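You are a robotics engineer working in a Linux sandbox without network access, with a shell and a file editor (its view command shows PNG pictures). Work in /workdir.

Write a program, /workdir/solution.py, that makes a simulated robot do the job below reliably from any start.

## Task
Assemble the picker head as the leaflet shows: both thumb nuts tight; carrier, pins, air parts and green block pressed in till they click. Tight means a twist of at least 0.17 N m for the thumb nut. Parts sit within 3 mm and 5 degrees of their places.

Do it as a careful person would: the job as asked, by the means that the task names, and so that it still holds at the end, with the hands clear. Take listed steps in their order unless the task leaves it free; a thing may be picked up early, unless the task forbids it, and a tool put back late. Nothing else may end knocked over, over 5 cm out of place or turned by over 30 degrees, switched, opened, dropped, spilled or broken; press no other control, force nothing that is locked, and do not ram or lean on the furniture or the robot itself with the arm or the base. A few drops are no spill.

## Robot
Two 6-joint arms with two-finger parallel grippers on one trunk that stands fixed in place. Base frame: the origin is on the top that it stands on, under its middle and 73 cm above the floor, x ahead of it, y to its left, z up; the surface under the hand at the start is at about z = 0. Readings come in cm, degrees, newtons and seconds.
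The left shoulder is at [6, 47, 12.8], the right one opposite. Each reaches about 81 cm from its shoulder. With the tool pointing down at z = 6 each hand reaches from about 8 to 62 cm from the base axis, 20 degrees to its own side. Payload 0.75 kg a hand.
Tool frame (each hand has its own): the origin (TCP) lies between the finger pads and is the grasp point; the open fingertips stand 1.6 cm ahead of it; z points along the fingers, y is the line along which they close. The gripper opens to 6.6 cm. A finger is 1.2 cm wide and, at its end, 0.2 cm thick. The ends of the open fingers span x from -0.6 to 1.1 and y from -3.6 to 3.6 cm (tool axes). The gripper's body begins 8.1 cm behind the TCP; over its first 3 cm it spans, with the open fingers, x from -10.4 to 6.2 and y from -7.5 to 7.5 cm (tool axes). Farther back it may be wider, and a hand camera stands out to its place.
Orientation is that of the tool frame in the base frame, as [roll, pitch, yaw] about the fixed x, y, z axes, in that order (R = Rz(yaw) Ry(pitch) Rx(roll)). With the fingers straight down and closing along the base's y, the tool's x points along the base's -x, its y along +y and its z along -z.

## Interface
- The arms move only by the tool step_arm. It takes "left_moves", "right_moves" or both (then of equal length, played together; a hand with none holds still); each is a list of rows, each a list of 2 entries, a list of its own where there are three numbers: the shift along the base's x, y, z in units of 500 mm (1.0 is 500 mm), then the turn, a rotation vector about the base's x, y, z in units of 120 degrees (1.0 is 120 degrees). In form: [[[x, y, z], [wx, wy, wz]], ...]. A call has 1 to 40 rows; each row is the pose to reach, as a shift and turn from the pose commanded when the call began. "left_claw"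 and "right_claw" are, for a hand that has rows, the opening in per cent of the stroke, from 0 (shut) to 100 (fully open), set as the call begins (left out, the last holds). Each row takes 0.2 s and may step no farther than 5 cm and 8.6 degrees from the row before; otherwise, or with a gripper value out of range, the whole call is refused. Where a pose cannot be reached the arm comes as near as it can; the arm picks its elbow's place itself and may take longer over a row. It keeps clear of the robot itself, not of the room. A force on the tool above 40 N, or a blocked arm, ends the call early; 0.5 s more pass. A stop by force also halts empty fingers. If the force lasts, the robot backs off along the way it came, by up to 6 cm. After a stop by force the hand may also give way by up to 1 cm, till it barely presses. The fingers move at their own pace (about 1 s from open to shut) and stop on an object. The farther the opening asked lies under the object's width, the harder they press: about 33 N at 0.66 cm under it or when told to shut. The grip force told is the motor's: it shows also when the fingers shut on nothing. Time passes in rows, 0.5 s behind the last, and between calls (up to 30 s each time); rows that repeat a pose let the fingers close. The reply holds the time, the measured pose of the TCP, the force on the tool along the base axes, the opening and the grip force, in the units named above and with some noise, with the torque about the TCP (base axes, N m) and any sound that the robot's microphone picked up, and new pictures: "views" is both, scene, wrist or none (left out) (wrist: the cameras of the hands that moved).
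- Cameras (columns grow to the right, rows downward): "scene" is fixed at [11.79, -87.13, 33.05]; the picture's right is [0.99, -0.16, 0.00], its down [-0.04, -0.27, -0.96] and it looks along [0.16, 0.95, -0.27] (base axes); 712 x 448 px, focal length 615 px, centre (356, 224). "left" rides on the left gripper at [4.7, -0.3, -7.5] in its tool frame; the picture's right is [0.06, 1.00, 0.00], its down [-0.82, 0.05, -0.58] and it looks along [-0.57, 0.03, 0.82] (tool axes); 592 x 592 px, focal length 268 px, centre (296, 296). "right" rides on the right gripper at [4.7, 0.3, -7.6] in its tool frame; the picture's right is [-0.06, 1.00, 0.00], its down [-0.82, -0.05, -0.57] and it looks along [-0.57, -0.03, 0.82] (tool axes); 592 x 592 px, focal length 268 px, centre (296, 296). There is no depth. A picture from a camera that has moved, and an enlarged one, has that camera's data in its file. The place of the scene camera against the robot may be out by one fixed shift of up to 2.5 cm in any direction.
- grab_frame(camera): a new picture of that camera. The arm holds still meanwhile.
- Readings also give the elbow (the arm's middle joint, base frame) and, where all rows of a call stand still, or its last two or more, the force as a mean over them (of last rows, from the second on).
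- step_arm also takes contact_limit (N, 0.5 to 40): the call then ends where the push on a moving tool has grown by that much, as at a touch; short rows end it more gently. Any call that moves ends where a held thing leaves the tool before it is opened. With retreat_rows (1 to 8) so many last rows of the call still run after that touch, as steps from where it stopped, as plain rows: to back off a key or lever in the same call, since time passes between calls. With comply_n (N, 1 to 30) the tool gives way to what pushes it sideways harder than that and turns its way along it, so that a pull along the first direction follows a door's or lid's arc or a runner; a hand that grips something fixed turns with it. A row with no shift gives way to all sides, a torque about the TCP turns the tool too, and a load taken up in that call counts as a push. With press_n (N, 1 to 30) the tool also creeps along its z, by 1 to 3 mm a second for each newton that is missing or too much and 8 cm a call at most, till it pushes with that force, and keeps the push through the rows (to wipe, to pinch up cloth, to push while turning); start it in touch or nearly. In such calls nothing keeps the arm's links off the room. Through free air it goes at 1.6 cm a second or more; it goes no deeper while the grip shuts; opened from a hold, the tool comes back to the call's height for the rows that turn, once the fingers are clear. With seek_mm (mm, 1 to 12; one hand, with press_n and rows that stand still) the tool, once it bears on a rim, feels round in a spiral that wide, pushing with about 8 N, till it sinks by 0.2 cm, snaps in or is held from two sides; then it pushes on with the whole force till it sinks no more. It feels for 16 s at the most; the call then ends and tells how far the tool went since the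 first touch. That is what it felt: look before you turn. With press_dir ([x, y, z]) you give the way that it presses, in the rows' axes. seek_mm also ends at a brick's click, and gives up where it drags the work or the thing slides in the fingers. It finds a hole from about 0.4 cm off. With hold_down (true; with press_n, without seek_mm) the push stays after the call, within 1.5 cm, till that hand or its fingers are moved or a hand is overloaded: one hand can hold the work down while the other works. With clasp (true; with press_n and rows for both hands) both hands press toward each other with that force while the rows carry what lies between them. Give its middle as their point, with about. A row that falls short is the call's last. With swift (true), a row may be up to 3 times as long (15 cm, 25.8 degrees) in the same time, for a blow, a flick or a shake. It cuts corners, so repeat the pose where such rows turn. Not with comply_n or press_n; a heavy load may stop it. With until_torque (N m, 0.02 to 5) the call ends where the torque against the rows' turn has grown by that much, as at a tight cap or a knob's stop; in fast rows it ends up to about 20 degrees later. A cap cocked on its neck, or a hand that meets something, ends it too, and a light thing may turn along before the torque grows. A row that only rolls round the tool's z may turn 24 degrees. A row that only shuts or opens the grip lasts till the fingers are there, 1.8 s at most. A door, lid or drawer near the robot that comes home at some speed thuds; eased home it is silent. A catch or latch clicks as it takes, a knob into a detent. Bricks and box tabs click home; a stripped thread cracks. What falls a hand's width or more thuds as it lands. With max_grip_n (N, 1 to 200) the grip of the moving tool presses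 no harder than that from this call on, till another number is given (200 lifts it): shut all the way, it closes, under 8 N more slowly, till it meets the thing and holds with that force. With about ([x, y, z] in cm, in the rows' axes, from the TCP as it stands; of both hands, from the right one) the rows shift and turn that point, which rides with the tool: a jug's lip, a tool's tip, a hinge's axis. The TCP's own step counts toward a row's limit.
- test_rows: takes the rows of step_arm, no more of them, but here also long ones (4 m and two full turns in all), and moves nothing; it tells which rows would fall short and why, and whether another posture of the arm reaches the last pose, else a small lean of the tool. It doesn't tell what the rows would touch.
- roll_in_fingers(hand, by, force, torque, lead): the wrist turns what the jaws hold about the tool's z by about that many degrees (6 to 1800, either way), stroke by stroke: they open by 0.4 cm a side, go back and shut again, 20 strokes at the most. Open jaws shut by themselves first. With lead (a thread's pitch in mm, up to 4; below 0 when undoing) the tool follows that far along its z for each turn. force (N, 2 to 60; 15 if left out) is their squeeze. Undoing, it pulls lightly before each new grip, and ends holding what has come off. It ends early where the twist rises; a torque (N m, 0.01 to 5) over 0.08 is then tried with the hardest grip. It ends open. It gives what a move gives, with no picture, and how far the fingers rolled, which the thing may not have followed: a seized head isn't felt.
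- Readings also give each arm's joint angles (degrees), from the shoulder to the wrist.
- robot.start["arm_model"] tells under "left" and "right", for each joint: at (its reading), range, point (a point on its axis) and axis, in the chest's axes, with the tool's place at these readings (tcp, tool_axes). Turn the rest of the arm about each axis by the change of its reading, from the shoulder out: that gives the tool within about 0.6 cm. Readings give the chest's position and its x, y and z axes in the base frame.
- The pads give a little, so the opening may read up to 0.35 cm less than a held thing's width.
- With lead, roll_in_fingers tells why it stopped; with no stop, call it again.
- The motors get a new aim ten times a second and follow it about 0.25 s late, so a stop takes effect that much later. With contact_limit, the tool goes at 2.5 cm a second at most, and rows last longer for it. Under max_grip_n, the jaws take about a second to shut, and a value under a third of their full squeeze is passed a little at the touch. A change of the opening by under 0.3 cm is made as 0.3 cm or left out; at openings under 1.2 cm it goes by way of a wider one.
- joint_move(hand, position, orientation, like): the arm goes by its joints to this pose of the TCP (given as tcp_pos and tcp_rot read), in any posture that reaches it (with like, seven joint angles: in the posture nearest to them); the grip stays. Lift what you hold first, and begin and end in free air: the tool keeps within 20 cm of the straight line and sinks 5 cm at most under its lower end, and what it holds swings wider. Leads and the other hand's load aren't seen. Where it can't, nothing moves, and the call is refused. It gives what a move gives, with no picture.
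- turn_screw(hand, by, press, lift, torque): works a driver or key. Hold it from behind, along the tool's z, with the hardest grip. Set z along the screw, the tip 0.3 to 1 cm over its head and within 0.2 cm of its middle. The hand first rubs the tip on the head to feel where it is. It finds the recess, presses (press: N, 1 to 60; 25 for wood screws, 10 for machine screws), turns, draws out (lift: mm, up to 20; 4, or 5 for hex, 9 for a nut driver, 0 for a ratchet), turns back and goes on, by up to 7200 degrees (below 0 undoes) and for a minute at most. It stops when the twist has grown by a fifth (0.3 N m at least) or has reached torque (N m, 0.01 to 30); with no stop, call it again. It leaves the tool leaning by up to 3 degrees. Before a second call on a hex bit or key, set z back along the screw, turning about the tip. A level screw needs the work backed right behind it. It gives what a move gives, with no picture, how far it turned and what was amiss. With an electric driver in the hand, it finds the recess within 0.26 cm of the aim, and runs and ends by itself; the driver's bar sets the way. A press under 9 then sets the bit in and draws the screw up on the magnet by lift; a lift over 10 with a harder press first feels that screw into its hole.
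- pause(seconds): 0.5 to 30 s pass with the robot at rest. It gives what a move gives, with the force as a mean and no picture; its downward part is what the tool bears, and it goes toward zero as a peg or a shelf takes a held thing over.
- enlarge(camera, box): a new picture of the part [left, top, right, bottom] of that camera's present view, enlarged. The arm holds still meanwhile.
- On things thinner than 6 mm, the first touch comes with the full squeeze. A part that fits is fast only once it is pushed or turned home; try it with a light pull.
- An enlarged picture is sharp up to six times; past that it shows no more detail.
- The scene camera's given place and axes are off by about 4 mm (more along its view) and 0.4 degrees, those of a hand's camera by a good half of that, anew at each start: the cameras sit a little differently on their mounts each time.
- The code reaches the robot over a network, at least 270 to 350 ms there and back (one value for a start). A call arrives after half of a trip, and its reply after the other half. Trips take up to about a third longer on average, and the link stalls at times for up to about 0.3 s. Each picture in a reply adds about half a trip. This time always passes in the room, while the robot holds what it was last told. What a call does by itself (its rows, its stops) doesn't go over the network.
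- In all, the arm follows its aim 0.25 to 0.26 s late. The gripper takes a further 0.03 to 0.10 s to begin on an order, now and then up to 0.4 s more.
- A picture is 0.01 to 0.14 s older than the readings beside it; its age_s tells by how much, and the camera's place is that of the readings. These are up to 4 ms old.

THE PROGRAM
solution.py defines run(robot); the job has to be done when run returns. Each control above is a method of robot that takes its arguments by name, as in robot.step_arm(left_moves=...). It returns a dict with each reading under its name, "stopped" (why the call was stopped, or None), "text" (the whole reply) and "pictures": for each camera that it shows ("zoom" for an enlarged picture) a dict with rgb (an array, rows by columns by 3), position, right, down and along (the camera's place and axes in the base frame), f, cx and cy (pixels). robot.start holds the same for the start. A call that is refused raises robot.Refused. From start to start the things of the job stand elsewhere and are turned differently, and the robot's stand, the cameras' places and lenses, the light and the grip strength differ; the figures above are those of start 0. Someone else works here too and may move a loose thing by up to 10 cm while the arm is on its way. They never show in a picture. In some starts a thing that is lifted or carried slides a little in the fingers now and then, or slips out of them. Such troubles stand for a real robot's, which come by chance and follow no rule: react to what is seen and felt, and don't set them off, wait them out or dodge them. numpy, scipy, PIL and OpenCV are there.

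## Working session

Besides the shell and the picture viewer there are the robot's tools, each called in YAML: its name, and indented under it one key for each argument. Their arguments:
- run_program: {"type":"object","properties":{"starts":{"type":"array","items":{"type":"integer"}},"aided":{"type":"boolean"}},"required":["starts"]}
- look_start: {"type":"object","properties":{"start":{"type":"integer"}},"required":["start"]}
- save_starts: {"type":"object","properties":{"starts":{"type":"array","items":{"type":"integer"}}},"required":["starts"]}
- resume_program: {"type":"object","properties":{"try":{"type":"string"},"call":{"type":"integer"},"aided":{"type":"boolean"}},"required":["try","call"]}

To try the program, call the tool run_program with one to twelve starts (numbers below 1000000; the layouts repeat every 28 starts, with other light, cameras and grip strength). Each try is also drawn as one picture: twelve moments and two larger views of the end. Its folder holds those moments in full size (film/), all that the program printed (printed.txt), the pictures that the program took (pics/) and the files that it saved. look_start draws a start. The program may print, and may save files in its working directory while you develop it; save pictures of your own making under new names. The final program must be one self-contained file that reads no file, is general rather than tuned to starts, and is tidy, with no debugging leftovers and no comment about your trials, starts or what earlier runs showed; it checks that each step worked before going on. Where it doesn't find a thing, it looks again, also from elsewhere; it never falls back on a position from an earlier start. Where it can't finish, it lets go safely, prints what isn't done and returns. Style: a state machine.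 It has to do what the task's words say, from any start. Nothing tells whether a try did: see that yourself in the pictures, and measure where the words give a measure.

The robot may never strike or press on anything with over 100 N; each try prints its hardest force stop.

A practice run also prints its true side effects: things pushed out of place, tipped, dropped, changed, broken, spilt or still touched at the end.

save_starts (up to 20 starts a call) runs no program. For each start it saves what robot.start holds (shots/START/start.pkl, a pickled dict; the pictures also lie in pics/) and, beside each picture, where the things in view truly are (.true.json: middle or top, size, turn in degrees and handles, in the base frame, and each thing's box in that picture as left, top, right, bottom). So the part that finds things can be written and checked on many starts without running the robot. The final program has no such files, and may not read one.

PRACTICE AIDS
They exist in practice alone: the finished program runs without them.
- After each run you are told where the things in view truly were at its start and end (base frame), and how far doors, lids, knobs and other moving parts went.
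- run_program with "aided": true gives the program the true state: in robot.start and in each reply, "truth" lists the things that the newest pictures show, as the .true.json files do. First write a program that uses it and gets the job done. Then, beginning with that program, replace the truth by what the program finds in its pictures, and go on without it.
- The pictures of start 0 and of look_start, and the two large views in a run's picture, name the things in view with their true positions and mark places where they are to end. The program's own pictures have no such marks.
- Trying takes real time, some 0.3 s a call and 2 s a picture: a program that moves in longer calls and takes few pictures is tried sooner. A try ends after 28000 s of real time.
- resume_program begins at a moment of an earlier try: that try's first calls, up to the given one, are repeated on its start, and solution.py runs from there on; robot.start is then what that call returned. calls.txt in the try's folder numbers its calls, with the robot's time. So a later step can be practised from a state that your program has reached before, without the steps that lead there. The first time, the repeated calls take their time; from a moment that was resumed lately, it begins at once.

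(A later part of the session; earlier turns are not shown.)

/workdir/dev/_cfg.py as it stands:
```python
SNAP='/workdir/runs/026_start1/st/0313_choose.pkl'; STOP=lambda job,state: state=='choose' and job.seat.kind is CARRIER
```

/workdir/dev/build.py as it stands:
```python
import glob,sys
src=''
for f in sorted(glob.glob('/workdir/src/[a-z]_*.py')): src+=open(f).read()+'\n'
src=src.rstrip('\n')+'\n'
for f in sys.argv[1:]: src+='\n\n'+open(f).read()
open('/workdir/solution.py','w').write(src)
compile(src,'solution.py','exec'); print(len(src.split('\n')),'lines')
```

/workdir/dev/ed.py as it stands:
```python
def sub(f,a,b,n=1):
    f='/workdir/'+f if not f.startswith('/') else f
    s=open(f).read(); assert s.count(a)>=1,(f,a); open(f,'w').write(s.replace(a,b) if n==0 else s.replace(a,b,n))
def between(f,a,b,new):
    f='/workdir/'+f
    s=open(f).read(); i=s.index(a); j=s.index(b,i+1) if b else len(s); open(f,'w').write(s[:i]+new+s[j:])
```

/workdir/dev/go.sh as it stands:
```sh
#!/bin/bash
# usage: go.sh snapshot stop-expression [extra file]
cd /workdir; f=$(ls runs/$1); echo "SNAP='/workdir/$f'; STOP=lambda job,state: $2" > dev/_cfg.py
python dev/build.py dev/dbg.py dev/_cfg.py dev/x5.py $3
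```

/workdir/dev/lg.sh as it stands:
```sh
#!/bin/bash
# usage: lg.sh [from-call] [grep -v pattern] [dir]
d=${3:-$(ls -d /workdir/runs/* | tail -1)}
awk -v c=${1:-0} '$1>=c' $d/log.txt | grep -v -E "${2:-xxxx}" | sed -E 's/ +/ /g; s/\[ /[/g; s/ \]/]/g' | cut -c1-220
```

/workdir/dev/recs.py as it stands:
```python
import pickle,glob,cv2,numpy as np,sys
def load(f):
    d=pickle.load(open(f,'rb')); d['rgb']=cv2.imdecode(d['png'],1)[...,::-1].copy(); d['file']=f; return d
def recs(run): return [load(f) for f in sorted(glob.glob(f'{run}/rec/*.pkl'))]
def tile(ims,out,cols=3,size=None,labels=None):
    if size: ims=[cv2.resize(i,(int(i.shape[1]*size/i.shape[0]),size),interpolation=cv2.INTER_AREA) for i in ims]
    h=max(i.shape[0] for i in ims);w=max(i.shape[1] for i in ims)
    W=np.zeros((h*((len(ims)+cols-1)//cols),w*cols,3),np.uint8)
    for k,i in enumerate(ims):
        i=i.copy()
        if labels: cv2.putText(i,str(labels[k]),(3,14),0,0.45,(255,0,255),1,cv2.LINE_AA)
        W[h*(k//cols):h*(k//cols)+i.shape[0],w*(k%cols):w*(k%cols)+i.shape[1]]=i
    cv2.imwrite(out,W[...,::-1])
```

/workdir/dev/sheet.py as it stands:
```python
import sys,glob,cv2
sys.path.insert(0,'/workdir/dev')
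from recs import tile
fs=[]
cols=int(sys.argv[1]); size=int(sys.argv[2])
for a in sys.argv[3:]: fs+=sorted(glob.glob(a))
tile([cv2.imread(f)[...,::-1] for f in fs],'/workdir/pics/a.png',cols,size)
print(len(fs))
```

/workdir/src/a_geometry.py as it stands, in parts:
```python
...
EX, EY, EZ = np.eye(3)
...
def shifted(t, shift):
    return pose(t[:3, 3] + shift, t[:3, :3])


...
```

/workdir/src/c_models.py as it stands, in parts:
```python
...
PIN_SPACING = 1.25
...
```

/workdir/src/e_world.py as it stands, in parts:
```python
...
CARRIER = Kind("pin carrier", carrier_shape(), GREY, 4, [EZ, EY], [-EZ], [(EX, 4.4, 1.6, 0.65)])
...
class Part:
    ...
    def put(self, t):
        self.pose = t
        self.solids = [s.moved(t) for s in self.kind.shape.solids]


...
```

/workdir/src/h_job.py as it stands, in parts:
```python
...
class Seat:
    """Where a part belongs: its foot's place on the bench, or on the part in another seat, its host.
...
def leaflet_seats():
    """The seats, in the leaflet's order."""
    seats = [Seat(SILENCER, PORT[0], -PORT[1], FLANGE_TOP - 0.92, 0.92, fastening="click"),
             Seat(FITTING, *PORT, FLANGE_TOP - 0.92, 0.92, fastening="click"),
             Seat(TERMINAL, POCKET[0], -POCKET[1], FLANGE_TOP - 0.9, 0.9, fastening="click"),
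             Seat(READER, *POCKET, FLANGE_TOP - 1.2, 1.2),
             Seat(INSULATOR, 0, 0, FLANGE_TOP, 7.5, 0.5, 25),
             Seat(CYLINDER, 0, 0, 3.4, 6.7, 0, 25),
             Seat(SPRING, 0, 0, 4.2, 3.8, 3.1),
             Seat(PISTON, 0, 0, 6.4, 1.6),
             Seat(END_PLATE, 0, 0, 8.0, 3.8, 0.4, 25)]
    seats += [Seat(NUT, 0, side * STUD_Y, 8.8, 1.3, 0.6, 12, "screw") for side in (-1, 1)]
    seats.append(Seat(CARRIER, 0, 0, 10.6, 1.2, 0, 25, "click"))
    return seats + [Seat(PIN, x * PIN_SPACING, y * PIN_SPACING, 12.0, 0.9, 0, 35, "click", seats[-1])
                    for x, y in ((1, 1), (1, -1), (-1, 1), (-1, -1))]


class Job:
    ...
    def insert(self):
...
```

View /workdir/pics/a.png

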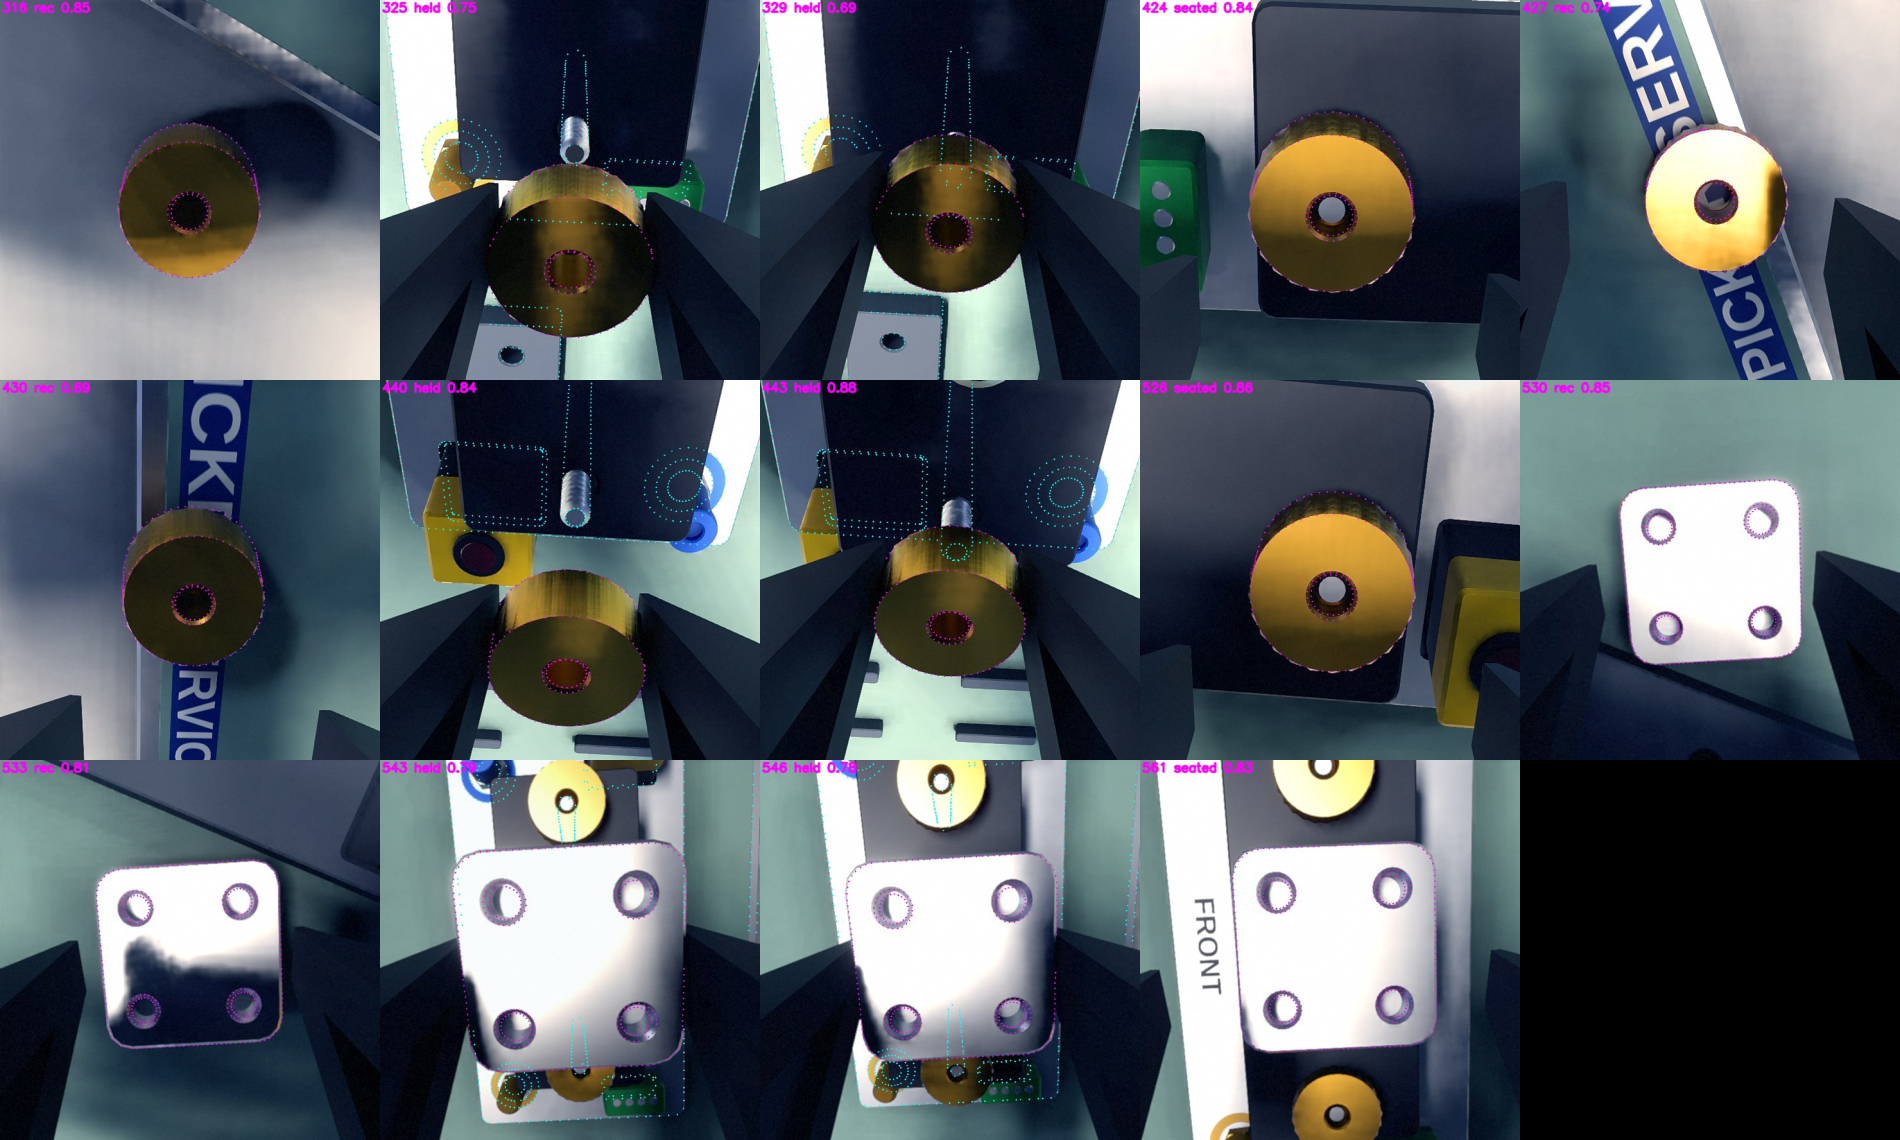

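```bash
cd /workdir && cat > t.py <<'E'
import sys; sys.path.insert(0,'dev')
from ed import *
sub('src/h_job.py','Seat(CARRIER, 0, 0, 10.6, 1.2, 0, 25, "click")','Seat(CARRIER, 0, 0, 10.9, 0.9, 0, 25, "click")')
sub('src/h_job.py','y * PIN_SPACING, 12.0, 0.9','y * PIN_SPACING, 12.3, 0.9')
E
python t.py; cat > dev/x7.py <<'E'
_rs=resume
def resume(robot,path):
    job,st=_rs(robot,path); c=job.seats[11].part; c.put(shifted(c.pose,EZ*0.2)); return job,st
E
dev/go.sh 034_start1/st/0561_choose.pkl "False" dev/x7.py
```

```text
2036 lines
```

resume_program:
  try: "034_start1"
  call: 561
  aided: true

```text
start 1: the program ran to its end; ended at 1723 s after 166 calls; force stops 2, the hardest at 40 N; side effects: none; picture: runs/035_start1/film.png
truly, at the start (base frame, cm): insulating plate middle [37.8, 30.5, 2.0], turned -90.0 degrees; cylinder block middle [21.0, 30.5, 3.1], turned -90.0 degrees; return spring middle [7.3, 3.4, 1.1], turned 7.0 degrees; brass piston middle [18.1, 7.3, 3.5], turned 90.0 degrees; end plate middle [29.4, 30.5, 2.0], turned -90.0 degrees; code reader middle [47.2, -19.6, 1.2], turned 3.0 degrees; thumb nut middle [13.1, 20.8, 0.8], turned 100.0 degrees; thumb nut middle [16.5, -13.6, 1.6], turned -24.0 degrees; pin carrier middle [25.4, -13.8, 2.0], turned -65.0 degrees; gripper pin middle [38.5, -8.0, 3.6], turned -90.0 degrees; gripper pin middle [38.5, -11.0, 3.6], turned -90.0 degrees; gripper pin middle [38.5, -14.0, 3.6], turned -90.0 degrees; gripper pin middle [38.5, -17.0, 3.6], turned -90.0 degrees; air fitting middle [22.1, -20.9, 1.5], turned 137.0 degrees; air silencer middle [18.4, -21.6, 1.5], turned -160.0 degrees; terminal block middle [14.3, -2.6, 1.1], turned 180.0 degrees
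truly, at the end (base frame, cm): insulating plate middle [32.5, 9.1, 3.0], turned -90.0 degrees; cylinder block middle [32.5, 9.1, 5.7], turned -90.0 degrees; end plate middle [32.5, 9.0, 8.4], turned -90.0 degrees; code reader middle [35.1, 17.1, 4.0], turned 90.0 degrees; thumb nut middle [32.5, 4.5, 9.6], turned 142.0 degrees; thumb nut middle [32.5, 13.5, 9.6], turned 29.0 degrees; pin carrier middle [32.3, 8.9, 12.2], turned 1.0 degrees; gripper pin middle [32.8, 9.3, 15.5], turned 42.0 degrees; gripper pin middle [43.0, 5.8, 0.8], turned 106.0 degrees; gripper pin middle [18.3, 6.2, 1.3], turned -69.0 degrees; gripper pin middle [19.3, -0.6, 1.3], turned -81.0 degrees; air fitting middle [28.9, 16.8, 3.5], turned 123.0 degrees; air silencer middle [28.9, 1.2, 3.5], turned 65.0 degrees; terminal block middle [35.1, 0.8, 3.3], turned -90.0 degrees; head flange middle [32.5, 9.0, 5.5], turned -90.0 degrees; picker parts board middle [29.0, 9.0, 1.1], turned -90.0 degrees
```

```bash
cd /workdir && dev/lg.sh 0 'localise|grip [0-9.]* ->|slide|PLAN|[A-Z]{5} pin' | sed 's/array//; s/ T \[[^]]*\]//' | cut -c1-150; cat runs/035_start1/printed.txt; python dev/sheet.py 6 320 'runs/035_start1/dbg/*'
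```

```text
 561 0s leg pin left cost 0.8 legs 1 pick [5.93 -16.88 4.24] z[0.19 -0.33 -0.92] x[-0.46 0.8 -0.38] open 2.6 place [1.31 1.47 15.08] z[0.09 0.29 -0.95
 565 1423s recognise pin 0.86 [6.03 -16.87 3.88] z[0. 0.01 1.] x[0.04 -1. 0.01] cpu 0.7
 565 1423s leg pin left cost 0.8 legs 1 pick [5.96 -16.75 4.52] z[0.2 -0.34 -0.92] x[-0.5 0.77 -0.39] open 2.6 place [1.31 1.47 15.08] z[0.09 0.29 -0.
 568 1429s recognise pin 0.88 [6.01 -17.04 3.54] z[0. 0.01 1.] x[0.05 -1. 0.01] cpu 1.3
 568 1429s leg pin left cost 0.6 legs 1 pick [5.94 -16.92 4.17] z[0.21 -0.33 -0.92] x[-0.5 0.77 -0.39] open 2.6 place [1.31 1.47 15.08] z[0.09 0.29 -0
 582 1462s held 0.88 change [-0.05 0.01 -0.11 -4.26 1.86 -10.1] cpu 0.2
 582 1462s host [-0.01 0.08 0.01 -4.45 0.88 -0.97] [(([0. , 0.1, 12.1]), 2, -1.0)]
 582 1462s miss [0.12 -0.08 4. -2.6 0.33 0.02] TRUE-est [-0.02 -0.02 -0.03] tilt 6 yaw 41.0
 586 1468s held 0.87 change [0.03 -0. -0.03 -1. -0.93 -2.01] cpu 0.3
 586 1468s host [-0.02 0.1 0. -3.7 1.05 -1.08] [(([0. , 0.1, 12.1]), 2, -1.0)]
 586 1468s miss [-0.05 0.04 1.87 -0.09 -0.47 0.03] TRUE-est [0.05 0.07 -0.12] tilt 4 yaw 42.0
 593 1482s push (4,) miss [0.17 0.23 0.57 0.19 -0.16 0.01] F [0.1 0.1 5.6] TRUE-est [0.04 -0.02 -0.12] tilt 3 yaw 42.0
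 594 1484s push (8,) miss [0.24 0.3 0.45 0.41 -0.12 -0.] F [2.9 -4.9 11.8] TRUE-est [-0.03 0.02 -0.1] tilt 3 yaw 42.0
 595 1485s push (12,) miss [0.3 0.43 0.23 0.7 -0.19 -0.] F [6.7 -11. 20.5] TRUE-est [0. -0.02 -0.08] tilt 3 yaw 42.0
 596 1487s push (16,) miss [0.3 0.48 0.16 0.68 -0.21 0.] F [4.2 -4.6 21.6] TRUE-est [0. 0.03 -0.11] tilt 3 yaw 42.0
 597 1488s push (20,) miss [0.36 0.55 0.04 0.87 -0.27 0.] F [3.4 -4.2 25.2] TRUE-est [-0.06 0.06 0.01] tilt 5 yaw 42.0
 598 1490s push (24,) miss [0.39 0.62 -0.39 1.31 -0.11 -0.02] F [2.5 -2.9 27.1] TRUE-est [0.01 0.1 0.35] tilt 7 yaw 43.0
 599 1491s push (28,) miss [0.44 0.76 -0.51 1.52 -0.08 -0.02] F [5.4 -6.3 36.4] TRUE-est [0.06 0.15 0.27] tilt 10 yaw 43.0
 605 1499s seated 0.88 miss [-0.01 0.19 0.57 -0.58 -1.28 0.09] cpu 0.1
 605 1499s verify TRUE-est [0. 0.31 0.36] tilt 5 yaw 43.0
 605 1499s leg pin right cost 1.2 legs 1 pick [5.92 -20.28 4.21] z[0.13 0.48 -0.87] x[-0.23 -0.84 -0.5] open 2.6 place [1.18 -1.24 15.23] z[0.12 0.42 
 609 1511s recognise pin 0.90 [6.09 -19.7 3.28] z[0.02 0.04 1.] x[0.99 0.1 -0.02] cpu 0.7
 609 1511s leg pin right cost 2.4 legs 1 pick [6.15 -19.8 3.92] z[-0.15 0.32 -0.93] x[0.32 -0.88 -0.36] open 2.6 place [1.2 -1.08 15.25] z[0.18 0.27 -
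 612 1516s recognise pin 0.86 [6.01 -19.96 3.54] z[0. -0. 1.] x[0.96 0.27 -0.] cpu 1.4
 612 1516s leg pin right cost 1.1 legs 1 pick [6.08 -20.24 4.15] z[-0.13 0.48 -0.87] x[0.23 -0.83 -0.5] open 2.6 place [1.18 -1.24 15.23] z[0.12 0.42 
 621 1536s held 0.89 change [-0.09 -0. -0.07 0.26 3.73 0.37] cpu 0.2
 621 1536s host [-0.02 0.1 0. -3.7 1.05 -1.08] [(([0. , 0.1, 12.2]), 12, 2.0)]
 621 1536s miss [0.17 -0.02 4.46 -2.92 0.87 -0.] TRUE-est [-0.03 -0.08 -0.06] tilt 3 yaw -122.0
 625 1541s held 0.90 change [0.01 -0. 0.01 1.69 -1.17 2.14] cpu 0.2
 625 1541s host [-0.02 0.1 0. -3.7 1.05 -1.08] [(([0. , 0.1, 12.2]), 11, 2.0)]
 625 1541s miss [-0.07 0.03 1.98 1.17 -0.69 0.02] TRUE-est [-0.09 -0.03 -0.09] tilt 0 yaw -122.0
 632 1556s push (4,) miss [0.48 -0.13 0.3 0.4 -0.34 0.01] F [3.2 4.6 7.9] TRUE-est [-0.03 -0.07 -0.01] tilt 1 yaw -122.0
 633 1558s push (8,) miss [0.67 -0.13 0.19 0.64 -0.58 0.03] F [7. 9.7 16.9] TRUE-est [-0.02 -0.06 -0.09] tilt 1 yaw -122.0
 634 1560s push (12,) miss [0.76 -0.2 0.08 0.85 -0.56 0.02] F [5.6 8. 20.6] TRUE-est [-0.01 -0.09 0.02] tilt 1 yaw -121.0
 635 1561s push (16,) miss [0.86 -0.22 0.01 0.99 -0.7 0.03] F [3.3 4.7 23.8] TRUE-est [-0.01 -0.08 -0.01] tilt 0 yaw -121.0
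 636 1563s push (20,) miss [0.95 -0.25 -0.25 1.15 -0.84 0.03] F [-0.9 -1.9 23.2] TRUE-est [-0.1 -0.15 0.15] tilt 1 yaw -120.0
 637 1565s push (24,) miss [1.03 -0.31 -0.5 1.18 -1.03 0.04] F [2.3 2.8 29.9] TRUE-est [-0.09 -0.19 0.3] tilt 1 yaw -118.0
 638 1566s ! step_arm stopped in row 4 (right hand): the force on the tool passed its limit at 40 N (the readings are from after the stop); the comman
 638 1566s push (28,) miss [1.08 -0.29 -0.35 1.36 -1.09 0.04] F [3. 4.1 36.6] TRUE-est [-0.03 -0.1 0.25] tilt 1 yaw -118.0
 639 1568s ! step_arm None | stops so far: 1, the hardest at 40 N
 640 1569s ! step_arm None | stops so far: 1, the hardest at 40 N
 641 1571s ! step_arm None | stops so far: 1, the hardest at 40 N
 642 1574s ! step_arm None | stops so far: 1, the hardest at 40 N
 644 1574s seated 0.19 miss [0.06 0.12 0.74 -2.68 1.52 -0.05] cpu 0.1
 644 1574s verify TRUE-est [0.15 1.91 0.49] tilt 14 yaw 49.0
 644 1574s leg pin right cost 1.3 legs 1 pick [5.92 -23.28 4.21] z[0.13 0.48 -0.87] x[-0.23 -0.84 -0.5] open 2.6 place [-1.34 1.33 15.12] z[0.24 0.37 
 645 1580s ! step_arm None | stops so far: 1, the hardest at 40 N
 647 1580s recognise pin 0.75 [5.91 -23.38 4.11] z[-0.01 -0.01 1.] x[0.92 -0.39 0.] cpu 0.8
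 647 1580s leg pin right cost 1.2 legs 1 pick [5.86 -23.67 4.71] z[0.07 0.5 -0.86] x[-0.11 -0.85 -0.51] open 2.6 place [-1.34 1.33 15.12] z[0.24 0.37 
 648 1583s ! step_arm None | stops so far: 1, the hardest at 40 N
 649 1585s ! step_arm None | stops so far: 1, the hardest at 40 N
 650 1587s ! step_arm None | stops so far: 1, the hardest at 40 N
 651 1589s ! step_arm None | stops so far: 1, the hardest at 40 N
 652 1591s ! step_arm None | stops so far: 1, the hardest at 40 N
 653 1593s ! step_arm None | stops so far: 1, the hardest at 40 N
 654 1594s ! step_arm None | stops so far: 1, the hardest at 40 N
 655 1597s ! step_arm None | stops so far: 1, the hardest at 40 N
 656 1602s ! step_arm None | stops so far: 1, the hardest at 40 N
 658 1602s held 0.89 change [-0.04 -0. 0.39 -1.84 -1.08 -2.14] cpu 0.2
 658 1602s host [-0.02 0.1 0. -3.7 1.05 -1.08] [(([0. , 0. , 12.2]), 11, 11.0)]
 658 1602s miss [0.07 0.04 3.39 1.12 -0.11 -0.01] TRUE-est [0.13 0.12 -0.28] tilt 4 yaw -113.0
 659 1606s ! step_arm None | stops so far: 1, the hardest at 40 N
 661 1606s held 0.88 change [-0.07 -0. 0.15 1.54 1.09 2.8] cpu 0.2
 661 1606s host [-0.02 0.1 0. -3.7 1.05 -1.08] [(([0. , 0. , 12.2]), 8, 11.0)]
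 661 1606s miss [0.03 0.24 1.67 -0.9 0.58 -0.02] TRUE-est [0.07 0.02 -0.16] tilt 5 yaw -113.0
 662 1609s ! step_arm None | stops so far: 1, the hardest at 40 N
 664 1609s held 0.90 change [-0.03 -0. 0.06 1.34 0.43 2.11] cpu 0.2
 664 1609s host [-0.02 0.1 0. -3.7 1.05 -1.08] [(([0. , 0.1, 12.1]), 5, 11.0)]
 664 1609s miss [0.04 -0.02 1.67 -0.55 0.17 -0.] TRUE-est [0.06 -0.02 -0.06] tilt 4 yaw -113.0
 665 1613s ! step_arm None | stops so far: 1, the hardest at 40 N
 666 1615s ! step_arm None | stops so far: 1, the hardest at 40 N
 667 1617s ! step_arm None | stops so far: 1, the hardest at 40 N
 668 1618s ! step_arm None | stops so far: 1, the hardest at 40 N
 669 1620s ! step_arm None | stops so far: 1, the hardest at 40 N
 670 1622s ! step_arm None | stops so far: 1, the hardest at 40 N
 671 1624s ! step_arm None | stops so far: 1, the hardest at 40 N
 671 1624s push (4,) miss [-0.06 0.08 1.07 0.72 -0.1 -0.01] F [-0.8 -0.9 -2.5] TRUE-est [-0.04 -0.02 -0.16] tilt 3 yaw -113.0
 672 1626s ! step_arm None | stops so far: 1, the hardest at 40 N
 672 1626s push (8,) miss [-0.14 0.09 0.93 0.94 0.07 -0.02] F [6.2 15.2 8.4] TRUE-est [0.04 -0.03 -0.12] tilt 3 yaw -113.0
 673 1627s ! step_arm None | stops so far: 1, the hardest at 40 N
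 673 1627s push (12,) miss [-0.37 0.17 0.79 1.13 0.36 -0.04] F [6.5 17.9 14.2] TRUE-est [-0.03 -0.01 -0.08] tilt 3 yaw -113.0
 674 1629s ! step_arm None | stops so far: 1, the hardest at 40 N
 674 1629s push (16,) miss [-0.58 0.13 0.7 1.45 0.69 -0.07] F [2.1 7.7 14.1] TRUE-est [-0.02 0.03 -0.09] tilt 1 yaw -112.0
 675 1631s ! step_arm None | stops so far: 1, the hardest at 40 N
 675 1631s push (20,) miss [-0.93 -0.02 0.32 1.44 1.21 -0.11] F [3.7 12.3 21.4] TRUE-est [0.03 -0.02 -0.01] tilt 15 yaw -109.0
 676 1632s ! step_arm None | stops so far: 1, the hardest at 40 N
 676 1632s push (24,) miss [-1.25 -0.38 -0.71 0.25 2.09 -0.14] F [0.2 4.6 23.3] TRUE-est [-0.05 -0.16 0.33] tilt 45 yaw -104.0
 677 1635s ! step_arm None | stops so far: 1, the hardest at 40 N
 677 1635s push (28,) miss [-1.55 -0.41 -0.97 0.03 2.81 -0.18] F [0.5 2.8 30.5] TRUE-est [-0.04 -0.23 0.29] tilt 46 yaw -105.0
 678 1636s ! step_arm stopped in row 3 (right hand): the force on the tool passed its limit at 40 N (the readings are from after the stop); the comman
 678 1636s push (32,) miss [-1.57 -0.45 -0.95 0.21 3.04 -0.2] F [1.7 1.7 5.7] TRUE-est [-0.13 -0.18 0.26] tilt 47 yaw -105.0
 679 1638s ! step_arm None | stops so far: 2, the hardest at 40 N
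 680 1639s ! step_arm None | stops so far: 2, the hardest at 40 N
 681 1640s ! step_arm None | stops so far: 2, the hardest at 40 N
 682 1643s ! step_arm None | stops so far: 2, the hardest at 40 N
 684 1643s seated 0.18 miss [-0.04 0.01 0.19 -0.32 -1.64 0.11] cpu 0.1
 684 1643s verify TRUE-est [1.6 0.06 0.71] tilt 16 yaw 44.0
 684 1643s leg pin right cost 1.0 legs 1 pick [5.86 -26. 4.24] z[0.38 -0. -0.92] x[-0.92 0. -0.38] open 2.6 place [-1.3 -1.03 15.3] z[0.18 0.27 -0.95]
 685 1649s ! step_arm None | stops so far: 2, the hardest at 40 N
 687 1649s recognise pin 0.85 [6.28 -26.02 3.24] z[0.04 -0. 1.] x[0.99 0.11 -0.04] cpu 0.4
 687 1649s leg pin right cost 2.5 legs 1 pick [6.28 -25.89 3.88] z[0.01 -0.38 -0.93] x[-0.12 0.92 -0.38] open 2.6 place [-1.3 -1.03 15.3] z[0.18 0.27 
 688 1655s ! step_arm None | stops so far: 2, the hardest at 40 N
 690 1655s recognise pin 0.84 [6. -26.02 3.61] z[0. 0. 1.] x[0.99 0.13 -0.] cpu 0.8
 690 1655s leg pin right cost 0.8 legs 1 pick [5.98 -25.89 4.25] z[0.05 -0.38 -0.92] x[-0.12 0.91 -0.38] open 2.6 place [-1.3 -1.03 15.3] z[0.18 0.27 
 691 1658s ! step_arm None | stops so far: 2, the hardest at 40 N
 692 1661s ! step_arm None | stops so far: 2, the hardest at 40 N
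 693 1663s ! step_arm None | stops so far: 2, the hardest at 40 N
 694 1665s ! step_arm None | stops so far: 2, the hardest at 40 N
 695 1667s ! step_arm None | stops so far: 2, the hardest at 40 N
 696 1669s ! step_arm None | stops so far: 2, the hardest at 40 N
 697 1670s ! step_arm None | stops so far: 2, the hardest at 40 N
 698 1673s ! step_arm None | stops so far: 2, the hardest at 40 N
 699 1680s ! step_arm None | stops so far: 2, the hardest at 40 N
 701 1680s held 0.85 change [0.01 -0.01 -0. -0.41 0.85 -0.17] cpu 0.2
 701 1680s host [-0.02 0.1 0. -3.7 1.05 -1.08] [(([-0.1, 0.1, 12.2]), 11, 2.0)]
 701 1680s miss [0.05 -0.06 4.02 -0.24 0.47 -0.03] TRUE-est [-0.01 0.02 -0.07] tilt 4 yaw 51.0
 702 1684s ! step_arm None | stops so far: 2, the hardest at 40 N
 703 1686s ! step_arm None | stops so far: 2, the hardest at 40 N
 705 1686s held 0.81 change [-0.06 -0. 0.05 0.11 2.08 0.37] cpu 0.2
 705 1686s host [-0.02 0.1 0. -3.7 1.05 -1.08] [(([-0.1, 0.1, 12.2]), 10, 2.0)]
 705 1686s miss [0.13 -0.01 1.65 -1.53 1.2 -0.05] TRUE-est [0.02 -0.04 -0.1] tilt 3 yaw 51.0
 706 1689s ! step_arm None | stops so far: 2, the hardest at 40 N
 707 1691s ! step_arm None | stops so far: 2, the hardest at 40 N
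 709 1691s held 0.82 change [0.01 0. 0.02 1.42 -0.8 2.53] cpu 0.2
 709 1691s host [-0.02 0.1 0. -3.7 1.05 -1.08] [(([-0.1, 0.1, 12.2]), 10, 2.0)]
 709 1691s miss [0.01 -0. 1.66 0.66 -0.66 0.03] TRUE-est [0.04 -0.04 -0.01] tilt 2 yaw 51.0
 710 1694s ! step_arm None | stops so far: 2, the hardest at 40 N
 711 1696s ! step_arm None | stops so far: 2, the hardest at 40 N
 712 1699s ! step_arm None | stops so far: 2, the hardest at 40 N
 713 1701s ! step_arm None | stops so far: 2, the hardest at 40 N
 713 1701s push (4,) miss [-0. 0.18 0.87 0.4 -0.16 0.] F [2.2 3.7 0.1] TRUE-est [-0.05 -0.02 -0.12] tilt 3 yaw 50.0
 714 1702s ! step_arm None | stops so far: 2, the hardest at 40 N
 714 1702s push (8,) miss [-0.15 0.02 0.81 0.06 0.05 -0.] F [-2.9 -6. -2.6] TRUE-est [-0. 0.04 -0.06] tilt 6 yaw 50.0
 715 1704s ! step_arm None | stops so far: 2, the hardest at 40 N
 715 1704s push (12,) miss [-0.18 -0.07 0.43 -0.18 0.42 -0.02] F [4.9 11. 8.3] TRUE-est [0.03 0.03 -0.08] tilt 6 yaw 50.0
 716 1706s ! step_arm None | stops so far: 2, the hardest at 40 N
 716 1706s push (16,) miss [-0.23 -0.14 0.33 -0.35 0.52 -0.03] F [2.6 8.6 13.8] TRUE-est [-0.02 0. -0.08] tilt 7 yaw 50.0
 717 1708s ! step_arm None | stops so far: 2, the hardest at 40 N
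 717 1708s push (20,) miss [-0.37 -0.27 0.19 -0.73 0.86 -0.04] F [-3.8 -6.4 11.] TRUE-est [0.02 0.03 -0.04] tilt 7 yaw 50.0
 718 1709s ! step_arm None | stops so far: 2, the hardest at 40 N
 718 1709s push (24,) miss [-0.62 -0.45 -0.01 -1.01 1.36 -0.07] F [3.3 9.6 23.7] TRUE-est [0.07 0.01 -0.04] tilt 8 yaw 50.0
 719 1711s ! step_arm None | stops so far: 2, the hardest at 40 N
 719 1711s push (28,) miss [-0.73 -0.59 -0.39 -1.51 1.68 -0.08] F [5.3 12.1 27.7] TRUE-est [0.08 -0.05 0.14] tilt 9 yaw 49.0
 720 1713s ! step_arm None | stops so far: 2, the hardest at 40 N
 720 1713s push (32,) miss [-0.75 -0.81 -0.85 -2.03 2.14 -0.1] F [3.2 7.7 24.8] TRUE-est [-0. -0.03 0.5] tilt 7 yaw 49.0
 721 1714s ! step_arm None | stops so far: 2, the hardest at 40 N
 721 1714s push (36,) miss [-0.75 -0.95 -1.11 -2.34 2.58 -0.12] F [1. 3.1 30.7] TRUE-est [-0. 0. 0.76] tilt 5 yaw 49.0
 722 1716s ! step_arm None | stops so far: 2, the hardest at 40 N
 723 1718s ! step_arm None | stops so far: 2, the hardest at 40 N
 724 1719s ! step_arm None | heard: thud / stops so far: 2, the hardest at 40 N
 725 1722s ! step_arm None | stops so far: 2, the hardest at 40 N
 727 1722s seated 0.11 miss [0.22 -0.07 0.83 -0.83 4.07 -0.25] cpu 0.1
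 727 1722s verify TRUE-est [1.55 1.26 0.85] tilt 25 yaw 42.0
 727 1722s FINISH 
21
```

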